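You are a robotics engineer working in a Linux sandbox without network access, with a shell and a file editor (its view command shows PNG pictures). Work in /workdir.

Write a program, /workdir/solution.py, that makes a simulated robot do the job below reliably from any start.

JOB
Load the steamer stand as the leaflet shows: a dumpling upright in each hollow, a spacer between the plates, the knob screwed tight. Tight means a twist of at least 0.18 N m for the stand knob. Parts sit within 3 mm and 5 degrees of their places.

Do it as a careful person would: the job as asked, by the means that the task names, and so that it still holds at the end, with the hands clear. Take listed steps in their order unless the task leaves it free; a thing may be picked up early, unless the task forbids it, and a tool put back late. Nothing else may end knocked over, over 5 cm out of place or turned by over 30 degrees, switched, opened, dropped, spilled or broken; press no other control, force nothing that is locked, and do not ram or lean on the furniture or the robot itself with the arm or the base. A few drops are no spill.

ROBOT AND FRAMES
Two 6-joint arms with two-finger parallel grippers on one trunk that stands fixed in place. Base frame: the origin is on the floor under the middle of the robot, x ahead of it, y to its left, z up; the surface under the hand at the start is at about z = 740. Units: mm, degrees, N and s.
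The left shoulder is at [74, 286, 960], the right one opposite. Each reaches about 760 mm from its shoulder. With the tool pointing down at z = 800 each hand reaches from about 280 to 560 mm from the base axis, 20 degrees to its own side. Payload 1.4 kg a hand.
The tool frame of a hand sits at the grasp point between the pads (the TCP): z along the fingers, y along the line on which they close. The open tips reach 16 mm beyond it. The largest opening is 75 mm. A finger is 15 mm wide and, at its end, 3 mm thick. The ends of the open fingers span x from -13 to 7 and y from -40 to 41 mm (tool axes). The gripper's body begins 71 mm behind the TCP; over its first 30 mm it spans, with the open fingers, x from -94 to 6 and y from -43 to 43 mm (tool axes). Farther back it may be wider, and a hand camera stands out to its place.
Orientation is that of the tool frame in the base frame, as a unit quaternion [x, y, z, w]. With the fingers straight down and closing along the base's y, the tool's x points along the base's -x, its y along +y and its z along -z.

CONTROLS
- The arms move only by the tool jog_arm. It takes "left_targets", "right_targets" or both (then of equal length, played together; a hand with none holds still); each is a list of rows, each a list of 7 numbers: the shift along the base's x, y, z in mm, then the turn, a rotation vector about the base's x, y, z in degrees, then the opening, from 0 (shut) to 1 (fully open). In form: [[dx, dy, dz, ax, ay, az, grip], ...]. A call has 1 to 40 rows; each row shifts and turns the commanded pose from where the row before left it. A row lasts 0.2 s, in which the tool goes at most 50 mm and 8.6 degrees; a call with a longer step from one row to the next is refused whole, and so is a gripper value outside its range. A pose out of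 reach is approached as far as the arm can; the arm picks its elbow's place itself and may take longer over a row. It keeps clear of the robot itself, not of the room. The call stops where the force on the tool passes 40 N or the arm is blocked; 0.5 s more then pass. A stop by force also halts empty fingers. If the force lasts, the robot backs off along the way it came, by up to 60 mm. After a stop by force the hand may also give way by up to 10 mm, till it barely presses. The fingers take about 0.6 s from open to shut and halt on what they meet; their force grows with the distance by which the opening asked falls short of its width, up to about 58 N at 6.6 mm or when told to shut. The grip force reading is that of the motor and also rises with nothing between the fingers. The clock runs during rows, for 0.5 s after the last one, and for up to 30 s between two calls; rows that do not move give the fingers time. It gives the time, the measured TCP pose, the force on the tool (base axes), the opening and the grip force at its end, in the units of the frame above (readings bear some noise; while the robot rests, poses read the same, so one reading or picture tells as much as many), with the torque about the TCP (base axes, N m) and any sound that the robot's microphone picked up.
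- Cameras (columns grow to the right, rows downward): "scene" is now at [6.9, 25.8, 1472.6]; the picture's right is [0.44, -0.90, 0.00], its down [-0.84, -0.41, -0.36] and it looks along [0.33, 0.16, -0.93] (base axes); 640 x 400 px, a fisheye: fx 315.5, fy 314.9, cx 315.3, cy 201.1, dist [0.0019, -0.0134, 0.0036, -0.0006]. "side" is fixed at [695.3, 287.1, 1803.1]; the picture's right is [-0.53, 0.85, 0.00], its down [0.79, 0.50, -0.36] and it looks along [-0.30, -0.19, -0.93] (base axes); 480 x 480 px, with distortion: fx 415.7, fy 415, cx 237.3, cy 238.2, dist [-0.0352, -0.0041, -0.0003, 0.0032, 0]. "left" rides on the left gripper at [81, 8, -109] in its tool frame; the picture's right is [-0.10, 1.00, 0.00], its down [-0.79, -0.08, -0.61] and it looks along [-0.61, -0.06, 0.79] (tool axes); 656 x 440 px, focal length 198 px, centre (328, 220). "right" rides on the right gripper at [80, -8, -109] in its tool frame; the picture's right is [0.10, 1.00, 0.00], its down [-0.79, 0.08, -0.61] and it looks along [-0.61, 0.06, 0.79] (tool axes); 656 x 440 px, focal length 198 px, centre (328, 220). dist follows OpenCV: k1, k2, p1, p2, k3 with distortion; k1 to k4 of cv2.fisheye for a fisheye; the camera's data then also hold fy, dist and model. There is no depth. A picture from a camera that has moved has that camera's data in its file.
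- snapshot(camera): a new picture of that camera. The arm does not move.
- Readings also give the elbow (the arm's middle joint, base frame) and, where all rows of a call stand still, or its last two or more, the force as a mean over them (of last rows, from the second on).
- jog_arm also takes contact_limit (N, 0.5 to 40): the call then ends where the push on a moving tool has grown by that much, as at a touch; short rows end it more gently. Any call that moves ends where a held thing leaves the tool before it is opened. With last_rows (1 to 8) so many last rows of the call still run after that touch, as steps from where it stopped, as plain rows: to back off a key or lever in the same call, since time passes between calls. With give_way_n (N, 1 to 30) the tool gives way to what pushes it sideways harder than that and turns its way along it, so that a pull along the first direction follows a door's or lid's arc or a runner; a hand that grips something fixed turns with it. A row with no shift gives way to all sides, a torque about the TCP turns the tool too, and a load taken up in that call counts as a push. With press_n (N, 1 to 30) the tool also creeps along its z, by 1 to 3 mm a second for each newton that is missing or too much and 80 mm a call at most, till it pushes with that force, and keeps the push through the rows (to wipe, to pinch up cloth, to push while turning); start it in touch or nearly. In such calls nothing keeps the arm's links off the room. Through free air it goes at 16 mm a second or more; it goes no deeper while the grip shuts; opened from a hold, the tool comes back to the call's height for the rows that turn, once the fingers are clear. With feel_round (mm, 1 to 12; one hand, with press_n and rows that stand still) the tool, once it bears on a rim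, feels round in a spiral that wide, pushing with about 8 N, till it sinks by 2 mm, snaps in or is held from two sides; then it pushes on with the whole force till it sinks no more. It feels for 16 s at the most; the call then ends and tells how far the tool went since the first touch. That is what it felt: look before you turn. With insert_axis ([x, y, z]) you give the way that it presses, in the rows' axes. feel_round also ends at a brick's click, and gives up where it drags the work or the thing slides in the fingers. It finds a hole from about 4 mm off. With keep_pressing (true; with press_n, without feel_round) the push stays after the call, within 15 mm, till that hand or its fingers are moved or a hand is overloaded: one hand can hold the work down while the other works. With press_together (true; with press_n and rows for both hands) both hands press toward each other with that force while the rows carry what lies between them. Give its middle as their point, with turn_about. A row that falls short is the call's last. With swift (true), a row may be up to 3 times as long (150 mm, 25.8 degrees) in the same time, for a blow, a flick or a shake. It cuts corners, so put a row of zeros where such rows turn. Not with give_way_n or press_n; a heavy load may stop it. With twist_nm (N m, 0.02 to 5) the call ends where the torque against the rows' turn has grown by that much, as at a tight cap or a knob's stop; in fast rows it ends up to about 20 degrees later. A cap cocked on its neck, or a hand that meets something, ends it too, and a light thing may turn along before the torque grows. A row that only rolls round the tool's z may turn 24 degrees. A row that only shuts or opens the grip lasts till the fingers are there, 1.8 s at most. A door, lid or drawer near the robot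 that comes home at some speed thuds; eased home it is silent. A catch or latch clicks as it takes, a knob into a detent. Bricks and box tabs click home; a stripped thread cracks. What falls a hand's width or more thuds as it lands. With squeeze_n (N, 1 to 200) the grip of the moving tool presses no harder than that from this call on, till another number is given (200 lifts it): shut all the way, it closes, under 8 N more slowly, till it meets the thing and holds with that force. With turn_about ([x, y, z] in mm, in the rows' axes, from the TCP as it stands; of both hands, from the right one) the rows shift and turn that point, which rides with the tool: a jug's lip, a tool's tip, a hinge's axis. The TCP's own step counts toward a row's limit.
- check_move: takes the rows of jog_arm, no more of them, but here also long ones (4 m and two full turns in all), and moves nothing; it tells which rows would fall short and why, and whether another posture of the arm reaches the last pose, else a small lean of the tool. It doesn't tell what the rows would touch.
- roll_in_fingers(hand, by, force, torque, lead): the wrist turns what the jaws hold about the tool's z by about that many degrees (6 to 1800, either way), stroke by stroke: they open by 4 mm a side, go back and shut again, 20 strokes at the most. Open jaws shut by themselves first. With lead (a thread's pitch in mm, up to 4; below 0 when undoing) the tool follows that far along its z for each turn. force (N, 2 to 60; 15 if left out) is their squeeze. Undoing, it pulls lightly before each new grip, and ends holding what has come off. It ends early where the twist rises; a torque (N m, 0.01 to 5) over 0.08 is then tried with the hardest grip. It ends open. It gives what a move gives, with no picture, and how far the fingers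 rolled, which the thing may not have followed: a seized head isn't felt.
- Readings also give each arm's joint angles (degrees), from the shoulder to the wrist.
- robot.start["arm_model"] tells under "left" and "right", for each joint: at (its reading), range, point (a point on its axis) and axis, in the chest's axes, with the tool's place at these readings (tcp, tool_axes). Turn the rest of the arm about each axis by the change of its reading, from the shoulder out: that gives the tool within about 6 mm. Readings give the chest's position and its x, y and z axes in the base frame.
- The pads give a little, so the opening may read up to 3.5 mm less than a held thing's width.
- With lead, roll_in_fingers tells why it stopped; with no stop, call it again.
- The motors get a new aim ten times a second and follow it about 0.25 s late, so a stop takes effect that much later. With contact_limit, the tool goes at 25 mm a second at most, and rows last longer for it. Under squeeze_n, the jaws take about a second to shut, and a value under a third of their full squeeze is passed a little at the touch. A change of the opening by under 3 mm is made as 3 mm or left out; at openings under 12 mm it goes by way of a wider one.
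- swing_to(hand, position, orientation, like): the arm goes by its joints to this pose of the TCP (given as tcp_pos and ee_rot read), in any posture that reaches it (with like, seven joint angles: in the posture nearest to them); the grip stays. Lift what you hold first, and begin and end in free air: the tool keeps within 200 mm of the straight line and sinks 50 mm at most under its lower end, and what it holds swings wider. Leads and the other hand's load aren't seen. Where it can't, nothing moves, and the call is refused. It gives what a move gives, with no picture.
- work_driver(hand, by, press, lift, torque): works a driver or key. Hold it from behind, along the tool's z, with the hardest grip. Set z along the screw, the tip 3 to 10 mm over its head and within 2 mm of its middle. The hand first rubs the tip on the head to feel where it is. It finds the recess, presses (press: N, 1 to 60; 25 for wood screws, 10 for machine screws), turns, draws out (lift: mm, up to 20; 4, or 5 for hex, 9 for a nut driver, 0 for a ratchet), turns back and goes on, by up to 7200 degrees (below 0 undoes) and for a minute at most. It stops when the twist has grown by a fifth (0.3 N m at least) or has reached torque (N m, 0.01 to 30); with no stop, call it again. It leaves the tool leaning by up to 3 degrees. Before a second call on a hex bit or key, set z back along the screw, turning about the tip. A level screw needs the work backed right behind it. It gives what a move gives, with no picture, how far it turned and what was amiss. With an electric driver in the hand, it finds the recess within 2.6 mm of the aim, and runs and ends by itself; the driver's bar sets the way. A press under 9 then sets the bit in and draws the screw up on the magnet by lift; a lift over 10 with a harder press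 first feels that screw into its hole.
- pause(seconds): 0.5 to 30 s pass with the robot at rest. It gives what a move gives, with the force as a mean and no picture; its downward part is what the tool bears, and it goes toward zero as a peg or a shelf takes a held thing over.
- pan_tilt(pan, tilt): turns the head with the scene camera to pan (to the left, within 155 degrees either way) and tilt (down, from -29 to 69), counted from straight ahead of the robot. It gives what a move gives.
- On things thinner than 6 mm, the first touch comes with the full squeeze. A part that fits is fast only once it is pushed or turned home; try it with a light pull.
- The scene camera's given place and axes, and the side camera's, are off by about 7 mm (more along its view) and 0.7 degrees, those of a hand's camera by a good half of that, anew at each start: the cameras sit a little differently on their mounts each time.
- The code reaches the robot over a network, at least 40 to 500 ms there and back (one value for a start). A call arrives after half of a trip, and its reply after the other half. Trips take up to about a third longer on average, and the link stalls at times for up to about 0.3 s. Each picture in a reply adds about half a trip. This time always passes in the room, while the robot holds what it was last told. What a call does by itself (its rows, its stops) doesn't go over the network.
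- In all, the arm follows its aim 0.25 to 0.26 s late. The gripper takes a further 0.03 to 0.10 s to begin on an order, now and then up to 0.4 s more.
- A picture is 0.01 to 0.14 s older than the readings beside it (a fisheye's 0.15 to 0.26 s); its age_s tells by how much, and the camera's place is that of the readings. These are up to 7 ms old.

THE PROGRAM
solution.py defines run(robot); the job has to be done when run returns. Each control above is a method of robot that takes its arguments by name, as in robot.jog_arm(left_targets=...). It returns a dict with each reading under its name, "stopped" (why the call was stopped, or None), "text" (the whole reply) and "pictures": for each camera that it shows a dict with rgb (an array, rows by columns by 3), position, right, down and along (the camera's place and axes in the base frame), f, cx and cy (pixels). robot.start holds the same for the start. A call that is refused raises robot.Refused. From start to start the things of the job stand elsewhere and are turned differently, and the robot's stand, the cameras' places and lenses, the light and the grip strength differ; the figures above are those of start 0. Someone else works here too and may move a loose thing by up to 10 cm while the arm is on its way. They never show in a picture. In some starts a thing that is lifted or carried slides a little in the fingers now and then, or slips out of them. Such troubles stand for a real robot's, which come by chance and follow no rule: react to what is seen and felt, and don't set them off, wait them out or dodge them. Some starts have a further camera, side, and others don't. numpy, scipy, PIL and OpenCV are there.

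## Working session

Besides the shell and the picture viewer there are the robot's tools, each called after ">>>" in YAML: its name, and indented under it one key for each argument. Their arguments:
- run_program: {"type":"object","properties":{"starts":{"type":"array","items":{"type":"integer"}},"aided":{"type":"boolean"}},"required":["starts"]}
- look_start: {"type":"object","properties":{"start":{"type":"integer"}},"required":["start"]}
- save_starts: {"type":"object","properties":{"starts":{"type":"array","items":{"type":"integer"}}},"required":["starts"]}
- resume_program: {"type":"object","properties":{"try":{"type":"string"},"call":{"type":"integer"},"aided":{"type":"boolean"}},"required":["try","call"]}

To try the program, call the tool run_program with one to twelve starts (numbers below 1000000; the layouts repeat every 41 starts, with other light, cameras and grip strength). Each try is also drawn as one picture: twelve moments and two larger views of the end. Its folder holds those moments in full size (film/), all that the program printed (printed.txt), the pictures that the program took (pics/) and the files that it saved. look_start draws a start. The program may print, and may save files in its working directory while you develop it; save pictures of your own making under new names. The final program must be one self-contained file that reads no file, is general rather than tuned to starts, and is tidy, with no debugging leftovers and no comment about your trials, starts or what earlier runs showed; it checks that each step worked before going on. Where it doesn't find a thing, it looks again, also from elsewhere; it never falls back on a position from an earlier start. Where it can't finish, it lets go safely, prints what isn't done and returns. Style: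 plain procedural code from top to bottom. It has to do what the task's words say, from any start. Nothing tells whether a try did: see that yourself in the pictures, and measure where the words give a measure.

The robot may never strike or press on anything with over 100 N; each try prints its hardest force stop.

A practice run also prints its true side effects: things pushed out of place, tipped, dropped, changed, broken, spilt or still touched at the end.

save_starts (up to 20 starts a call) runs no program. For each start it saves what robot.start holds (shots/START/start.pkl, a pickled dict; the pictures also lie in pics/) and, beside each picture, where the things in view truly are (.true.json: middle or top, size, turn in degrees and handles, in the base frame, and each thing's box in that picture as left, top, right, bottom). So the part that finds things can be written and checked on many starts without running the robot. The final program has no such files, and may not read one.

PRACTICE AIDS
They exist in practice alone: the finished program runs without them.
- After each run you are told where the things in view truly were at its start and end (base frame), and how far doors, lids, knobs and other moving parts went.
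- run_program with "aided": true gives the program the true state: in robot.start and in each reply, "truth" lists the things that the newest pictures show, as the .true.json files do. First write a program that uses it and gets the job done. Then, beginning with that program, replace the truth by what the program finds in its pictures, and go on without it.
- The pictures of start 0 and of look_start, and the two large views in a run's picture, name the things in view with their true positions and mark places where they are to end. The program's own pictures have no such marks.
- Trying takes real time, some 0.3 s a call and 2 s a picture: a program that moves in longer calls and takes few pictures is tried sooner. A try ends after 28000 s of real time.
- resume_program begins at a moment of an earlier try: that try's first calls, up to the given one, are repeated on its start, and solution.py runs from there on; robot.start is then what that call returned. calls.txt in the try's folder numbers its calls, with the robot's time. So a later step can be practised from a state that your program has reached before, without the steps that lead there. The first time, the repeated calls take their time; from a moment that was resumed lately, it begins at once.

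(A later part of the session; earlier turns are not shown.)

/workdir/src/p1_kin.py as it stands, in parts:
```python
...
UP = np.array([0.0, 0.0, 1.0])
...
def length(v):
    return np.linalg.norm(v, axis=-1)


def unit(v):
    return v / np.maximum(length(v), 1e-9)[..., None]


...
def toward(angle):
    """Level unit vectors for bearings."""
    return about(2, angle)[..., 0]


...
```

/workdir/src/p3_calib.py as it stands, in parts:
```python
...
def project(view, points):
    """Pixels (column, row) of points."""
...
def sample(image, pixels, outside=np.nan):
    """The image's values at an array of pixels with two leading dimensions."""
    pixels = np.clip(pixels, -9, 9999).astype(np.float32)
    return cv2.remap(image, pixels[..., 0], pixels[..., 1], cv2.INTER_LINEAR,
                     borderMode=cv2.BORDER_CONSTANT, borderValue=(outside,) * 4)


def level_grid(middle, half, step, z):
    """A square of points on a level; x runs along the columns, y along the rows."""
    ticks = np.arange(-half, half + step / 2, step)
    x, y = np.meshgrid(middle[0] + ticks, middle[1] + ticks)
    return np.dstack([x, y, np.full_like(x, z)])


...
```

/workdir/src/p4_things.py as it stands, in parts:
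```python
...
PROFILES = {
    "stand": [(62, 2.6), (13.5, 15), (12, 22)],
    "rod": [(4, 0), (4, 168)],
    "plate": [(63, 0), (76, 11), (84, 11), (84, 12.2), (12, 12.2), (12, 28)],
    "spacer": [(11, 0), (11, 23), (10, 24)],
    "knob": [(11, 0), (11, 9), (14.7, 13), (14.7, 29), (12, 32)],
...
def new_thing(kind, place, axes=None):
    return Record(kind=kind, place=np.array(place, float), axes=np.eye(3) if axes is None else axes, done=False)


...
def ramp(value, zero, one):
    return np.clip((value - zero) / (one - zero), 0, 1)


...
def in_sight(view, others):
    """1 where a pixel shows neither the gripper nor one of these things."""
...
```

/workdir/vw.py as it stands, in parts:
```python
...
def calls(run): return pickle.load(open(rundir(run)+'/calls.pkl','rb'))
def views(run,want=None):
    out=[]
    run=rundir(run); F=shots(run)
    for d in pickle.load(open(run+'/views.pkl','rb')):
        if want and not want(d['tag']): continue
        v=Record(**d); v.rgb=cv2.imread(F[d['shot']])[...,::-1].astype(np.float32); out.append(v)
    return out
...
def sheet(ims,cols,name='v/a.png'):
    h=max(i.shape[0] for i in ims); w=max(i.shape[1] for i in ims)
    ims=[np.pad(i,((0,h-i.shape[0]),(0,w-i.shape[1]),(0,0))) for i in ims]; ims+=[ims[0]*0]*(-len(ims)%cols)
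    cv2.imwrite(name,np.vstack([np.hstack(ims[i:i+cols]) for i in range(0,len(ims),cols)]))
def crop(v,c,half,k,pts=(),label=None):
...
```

>>> resume_program:
  try: "021_start0"
  call: 626
  aided: true

```text
start 0: the program ran to its end; ended at 1286 s after 30 calls; force stops 0; side effects: none; picture: runs/022_start0/film.png
truly, at the start (base frame, mm): steamer stand middle [475.0, 20.0, 824.0], turned 41.0 degrees; steamer plate middle [346.0, 215.0, 754.0], turned -90.0 degrees; rice dumpling middle [315.0, -153.0, 764.0], turned -86.0 degrees; rice dumpling middle [319.0, -221.0, 764.0], turned -49.0 degrees; rice dumpling middle [324.0, -288.0, 764.0], turned -12.0 degrees; rice dumpling middle [328.0, -356.0, 764.0], turned 25.0 degrees; brass spacer middle [636.0, -52.0, 752.0], turned -112.0 degrees; steamer plate middle [382.0, 470.0, 754.0], turned -95.0 degrees; rice dumpling middle [382.0, -148.0, 764.0], turned -49.0 degrees; rice dumpling middle [387.0, -216.0, 764.0], turned -12.0 degrees; rice dumpling middle [392.0, -284.0, 764.0], turned 25.0 degrees; rice dumpling middle [396.0, -352.0, 764.0], turned 62.0 degrees; brass spacer middle [605.0, -131.0, 752.0], turned -62.0 degrees; steamer plate middle [518.0, 315.0, 754.0], turned -50.0 degrees; rice dumpling middle [450.0, -144.0, 764.0], turned -12.0 degrees; rice dumpling middle [455.0, -211.0, 764.0], turned 25.0 degrees
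truly, at the end (base frame, mm): steamer plate middle [315.0, 34.0, 776.0], turned -79.0 degrees; rice dumpling middle [271.0, 55.0, 889.0], turned -24.0 degrees; steamer plate middle [316.0, 34.0, 880.0], turned -157.0 degrees; rice dumpling middle [362.0, 15.0, 889.0], turned 6.0 degrees; steamer plate middle [316.0, 34.0, 828.0], turned -167.0 degrees; rice dumpling middle [337.0, 79.0, 889.0], turned 41.0 degrees; rice dumpling middle [295.0, -12.0, 889.0], turned 65.0 degrees; stand knob middle [316.0, 33.0, 910.0], turned -6.0 degrees; leaf-lined steel tray middle [389.0, -250.0, 746.0], turned -86.0 degrees
[[ 0.27  0.13  0.34  0.58  0.61  0.67]
 [ 0.    0.13  0.1   0.2   0.1   0.  ]
 [-0.13 -0.3   0.   -0.02 -0.06  0.05]
 [ 0.    0.01  0.01  0.05 -0.07  0.  ]
 [ 0.   -0.4  -0.48 -3.02 -4.02 -4.99]]
[1 1251s] stroke 49 [ 0.84  1.34 -1.78] F [-0.6  0.9  6.9] T [0.04 0.06 0.02] lag6 -0.78 w 30.3
[2 1255s] stroke 0 [-0.24  0.3  -1.74] F [-1.6  1.5  6.5] T [-0.1  -0.03  0.06] lag6 -0.78 w 30.3
[3 1258s] stroke -40 [-0.45 -0.28 -2.12] F [-1.5  1.9  6.1] T [ 0.12 -0.06  0.08] lag6 -0.96 w 30.3
[4 1260s] stroke -60 [-0.63 -0.06 -2.13] F [ 0.7 -1.2  8. ] T [0.01 0.04 0.08] lag6 -1.15 w 30.3
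[5 1262s] stroke -70 [-0.7   0.04 -2.28] F [-2.1  0.8  6. ] T [-0.08 -0.26  0.12] lag6 -1.32 w 30.3
[6 1263s] tight -78 [-0.84 -0.06 -1.5 ] F [-1.   0.  14.4] T [-0.03 -0.09  0.08] lag6 -1.46 w 30.3
[(' knob', 72.0, [315.0, 34.0])]
[8 1265s] tight -86 [-0.95  0.14 -1.66] F [-1.5  0.1 16.6] T [-0.09 -0.21  0.11] lag6 -1.63 w 30.3
[(' knob', 64.0, [315.0, 34.0])]
[10 1267s] tight -94 [-0.82  0.2  -1.55] F [ 0.2 -0.4 15.4] T [ 0.05 -0.04  0.16] lag6 -1.84 w 30.3
[(' knob', 56.0, [315.0, 34.0])]
[12 1269s] tight -102 [-0.9   0.19 -1.54] F [ 0.2 -0.2 14. ] T [-0.05 -0.02  0.26] lag6 -2.42 w 30.3
[(' knob', 49.0, [315.0, 34.0])]
[14 1271s] tight -110 [-0.95  0.25 -1.62] F [ 0.1 -0.5 14.9] T [-0.04 -0.22  0.35] lag6 -2.55 w 30.3
[(' knob', 41.0, [315.0, 34.0])]
[16 1273s] tight -118 [-1.02  0.28 -1.61] F [-0.2 -0.4 14.8] T [-0.04 -0.21  0.42] lag6 -3.30 w 30.3
[(' knob', 34.0, [315.0, 34.0])]
[18 1275s] tight -126 [-0.96  0.36 -1.7 ] F [-1.   0.7 14.7] T [-0.09 -0.16  0.52] lag6 -4.07 w 30.3
[(' knob', 27.0, [315.0, 34.0])]
[20 1277s] tight -134 [-0.38  0.72 -1.5 ] F [ 0.8 -2.2 15. ] T [0.18 0.14 0.59] lag6 -4.23 w 30.3
[(' knob', 20.0, [315.0, 34.0])]
[22 1279s] tight -142 [-0.07  1.1  -1.48] F [-0.6  0.4 15.8] T [-0.06  0.    0.63] lag6 -4.23 w 30.3
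[(' knob', 12.0, [316.0, 34.0])]
[24 1282s] tight -150 [-0.54  1.18 -1.69] F [ 1.  -0.9 14.6] T [-0.01  0.06  0.65] lag6 -4.47 w 30.3
[(' knob', 4.0, [316.0, 34.0])]
[26 1284s] tight -158 [ 0.31  0.46 -1.69] F [-0.9  0.1 13.8] T [-0.08 -0.01  0.58] lag6 -4.21 w 30.3
[(' knob', -4.0, [316.0, 33.0])]
[28 1285s] relaxed [ 0.09  0.   -2.93] F [ 0.7 -1.2  0.8] T [-0.07 -0.05  0.24] lag6 -2.29 w 30.3
[29 1286s] open [ 0.23  0.12 -3.84] F [-0.2  0.3 -0.2] T [-0.02 -0.03 -0.03] lag6 0.89 w 42.2
real 39 cpu 1
```

```bash
cd /workdir
mkdir -p bak; cp -r src bak/s022
cat > g4.py <<'E'
from vw import *
V=views('016',lambda t:t in('take','nest','let_go'))
print([(v.tag,v.call) for v in V[:14]])
sheet([crop(v,project(v,v.tool[0]+v.tool[1]@[0,0,25]),80,2) for v in V[:15]],5)
E
python3 g4.py
```

```text
[('take', 4), ('take', 13), ('take', 15), ('nest', 17), ('nest', 22), ('let_go', 24), ('nest', 26), ('take', 29), ('take', 34), ('take', 36), ('nest', 38), ('nest', 43), ('let_go', 45), ('nest', 47)]
```

View /workdir/v/a.png

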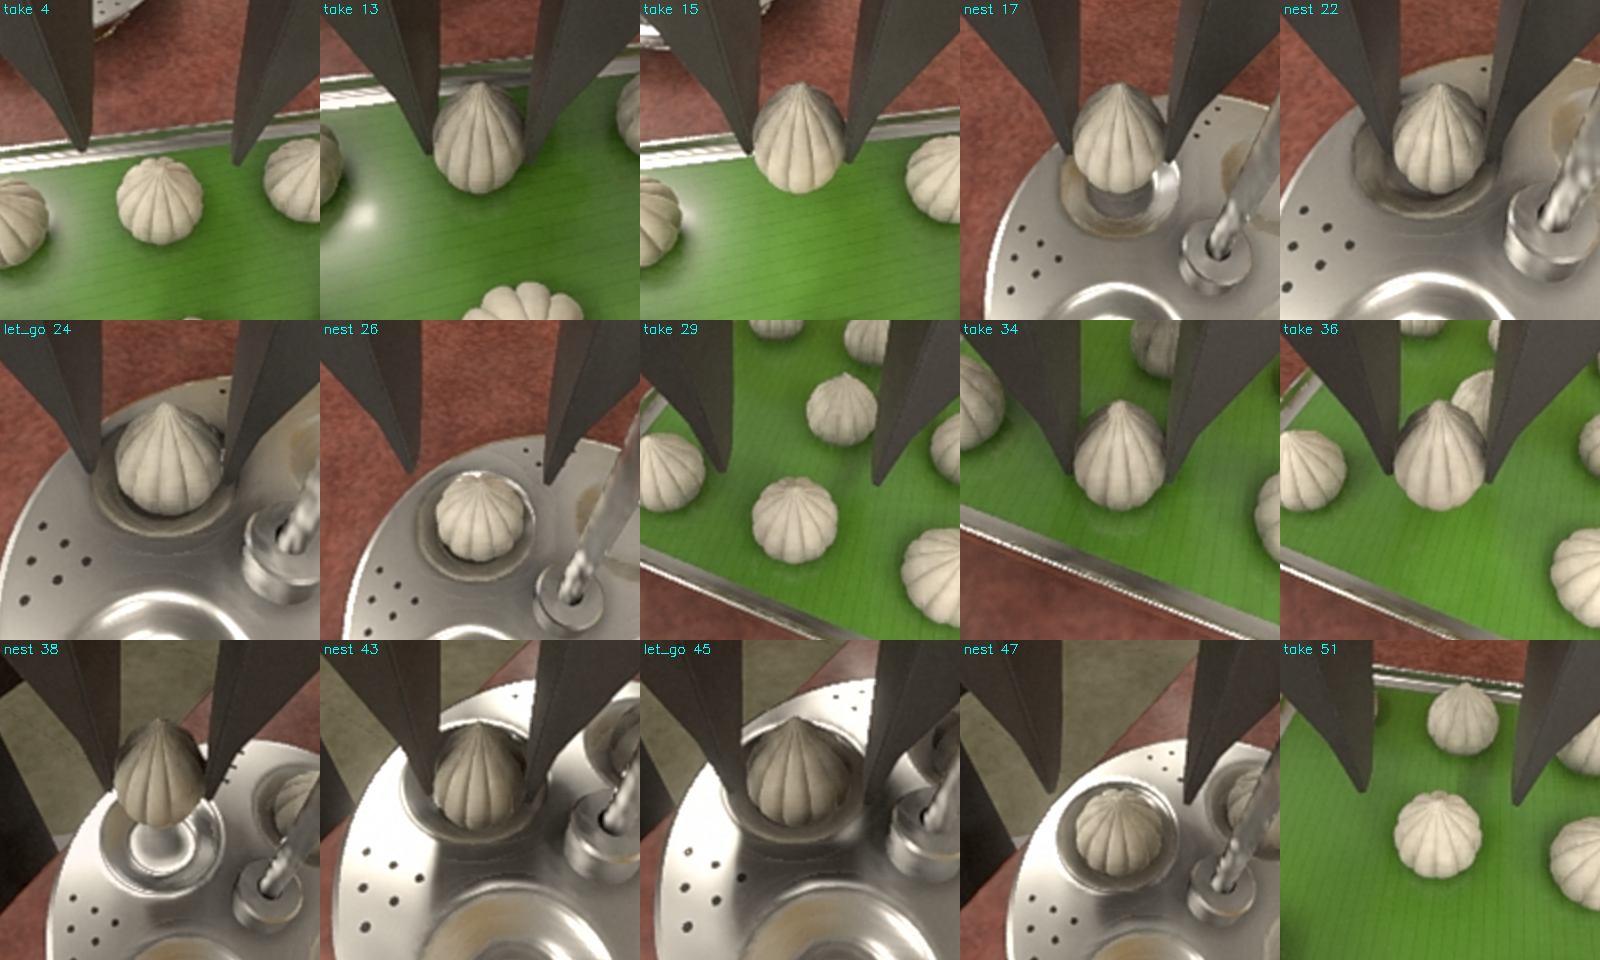

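```bash
cd /workdir; cat > g4.py <<'E'
from vw import *
PLEAT_ANGLES = np.arange(66) * 360 / 66
PLEAT_LEVELS = np.arange(9, 36, 2.5)
PLEAT_POINTS = np.interp(PLEAT_LEVELS, *np.array(PROFILES["dumpling"]).T[::-1])[:, None, None] * toward(PLEAT_ANGLES) + PLEAT_LEVELS[:, None, None] * UP
def pleat_fit(view, creases, mask, thing, shifts, squash=np.eye(3)):
    points = thing.place + PLEAT_POINTS @ (squash @ thing.axes).T
    normals = unit(np.cross(np.gradient(points, axis=1), np.gradient(points, axis=0)))
    facing = ramp((normals * unit(view.place - points)).sum(-1), 0.2, 0.5)
    pixels = project(view, points + shifts[:, None, None]).reshape(len(shifts), -1, 2)
    weight = facing.ravel() * sample(mask, pixels, 0)
    values = sample(creases, pixels, 0)
    values = values - ((values * weight).sum(1) / (weight.sum(1) + 1e-6))[:, None]
    waves = np.exp(11j * np.radians(np.tile(PLEAT_ANGLES, len(PLEAT_LEVELS))))
    first, second = (values * weight) @ waves, (values * weight) @ waves ** 2
    strength = abs(first) + (second * np.conj(first) ** 2).real / (abs(first) ** 2 + 1e-9)
    return strength / np.sqrt(((values ** 2 + 1e-5) * weight).sum(1) * facing.sum() + 1e-9)
def creases_of(view,thing):
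    grey = np.log(view.rgb.mean(2) + 8)
    s=view.focal[0]/length(thing.place-view.place)
    c=cv2.GaussianBlur(grey,(0,0),1.6*s)-cv2.GaussianBlur(grey,(0,0),max(.45*s,.5))
    return np.clip(c,-.04,.04)
if __name__=='__main__':
  C=calls('016'); ims=[]
  import time
  for v in views('016',lambda t:t in('take','nest','let_go'))[:int(sys.argv[1])]:
    T=[t for t in C[v.call][2]['truth'] if 'dumpling' in t['name']]
    p,a=v.tool; below=p+a@[0,0,10]
    D=[np.array(t['centre'])-20*UP for t in T]
    if not D: continue
    d=min(D,key=lambda d:length((d-below)[:2])+.2*abs(d[2]-below[2]))
    if length((d-below)[:2])>25: continue
    d=d+[.5,3,0]
    th=new_thing('dumpling',d); t0=time.time()
    held=abs(v.width-31.5)<2.5
    S=np.eye(3)-(1-v.width/37)*np.outer(a[:,1],a[:,1]) if held else np.eye(3)
    sh=level_grid((0,0),12,.75,0).reshape(-1,3)
    sc=pleat_fit(v,creases_of(v,th),in_sight(v,[]),th,sh,S); b=np.argmax(sc)
    far=sc[length(sh-sh[b])>4].max()
    print(v.tag,v.call,'held'*held,sh[b][:2],'%.2f %.2f'%(sc[b],far),((d+sh[b]-p)@a) if held else '','%.2fs'%(time.time()-t0))
E
python3 g4.py 44
```

```text
take 4  [0.75 0.  ] 0.49 0.25  0.15s
take 13 held [0. 0.] 0.51 0.30 [ 0.37  0.45 23.47] 0.16s
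take 15 held [ 0.   -0.75] 0.52 0.26 [ 0.95  0.38 23.51] 0.08s
nest 17 held [0.   0.75] 0.49 0.25 [-0.29  0.25 24.25] 0.07s
nest 22 held [ 0.   -0.75] 0.50 0.25 [ 0.57 -0.59 23.84] 0.08s
let_go 24  [-0.75  0.  ] 0.52 0.24  0.08s
nest 26  [-0.75  0.  ] 0.53 0.24  0.07s
take 29  [0. 0.] 0.51 0.23  0.08s
take 34 held [0.   0.75] 0.55 0.26 [-1.12  0.73 24.83] 0.08s
take 36 held [-0.75  0.  ] 0.46 0.24 [ 0.04  0.14 24.47] 0.08s
nest 38 held [ 0.   -0.75] 0.45 0.29 [-1.4   0.73 24.42] 0.07s
nest 43 held [ 0.75 -0.75] 0.44 0.27 [-1.19  0.57 24.78] 0.08s
let_go 45  [-1.5  -0.75] 0.43 0.25  0.08s
nest 47  [0.75 0.75] 0.50 0.26  0.07s
take 51  [-0.75  0.75] 0.52 0.23  0.08s
take 56 held [-0.75  0.  ] 0.51 0.25 [ 0.84  0.19 23.08] 0.08s
take 58 held [0.   0.75] 0.50 0.22 [ 0.45  0.4  23.54] 0.08s
nest 60 held [0.  1.5] 0.53 0.26 [-0.08  0.42 24.02] 0.08s
nest 65 held [0.  1.5] 0.49 0.24 [ 0.08  0.99 23.88] 0.08s
let_go 67  [-0.75  0.75] 0.47 0.24  0.09s
nest 69  [-0.75  1.5 ] 0.52 0.26  0.09s
take 72  [-0.75  0.  ] 0.52 0.21  0.08s
take 79 held [-0.75  0.  ] 0.52 0.23 [ 0.5  -0.41 22.79] 0.08s
take 81 held [-0.75  0.75] 0.48 0.21 [ 1.33  0.47 22.49] 0.12s
nest 83 held [0. 0.] 0.55 0.27 [-0.48 -0.61 23.41] 0.08s
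nest 88 held [0. 0.] 0.53 0.26 [-0.71 -0.36 23.42] 0.09s
let_go 90  [0. 0.] 0.47 0.26  0.08s
nest 92  [-0.75  0.75] 0.51 0.24  0.08s
take 147  [-0.75  0.  ] 0.51 0.25  0.08s
take 152 held [-1.5  0. ] 0.38 0.27 [ 6.1  -0.08 24.47] 0.06s
take 154 held [-0.75  0.75] 0.39 0.29 [ 5.7   0.24 25.06] 0.07s
nest 156 held [-0.75 -0.75] 0.52 0.29 [ 5.18  0.04 24.88] 0.07s
nest 159 held [-0.75  0.  ] 0.50 0.28 [ 4.93  0.25 25.22] 0.07s
let_go 161  [-0.75 -0.75] 0.44 0.28  0.07s
nest 163  [-0.75 -0.75] 0.50 0.25  0.07s
take 166  [-0.75  0.75] 0.47 0.24  0.08s
```

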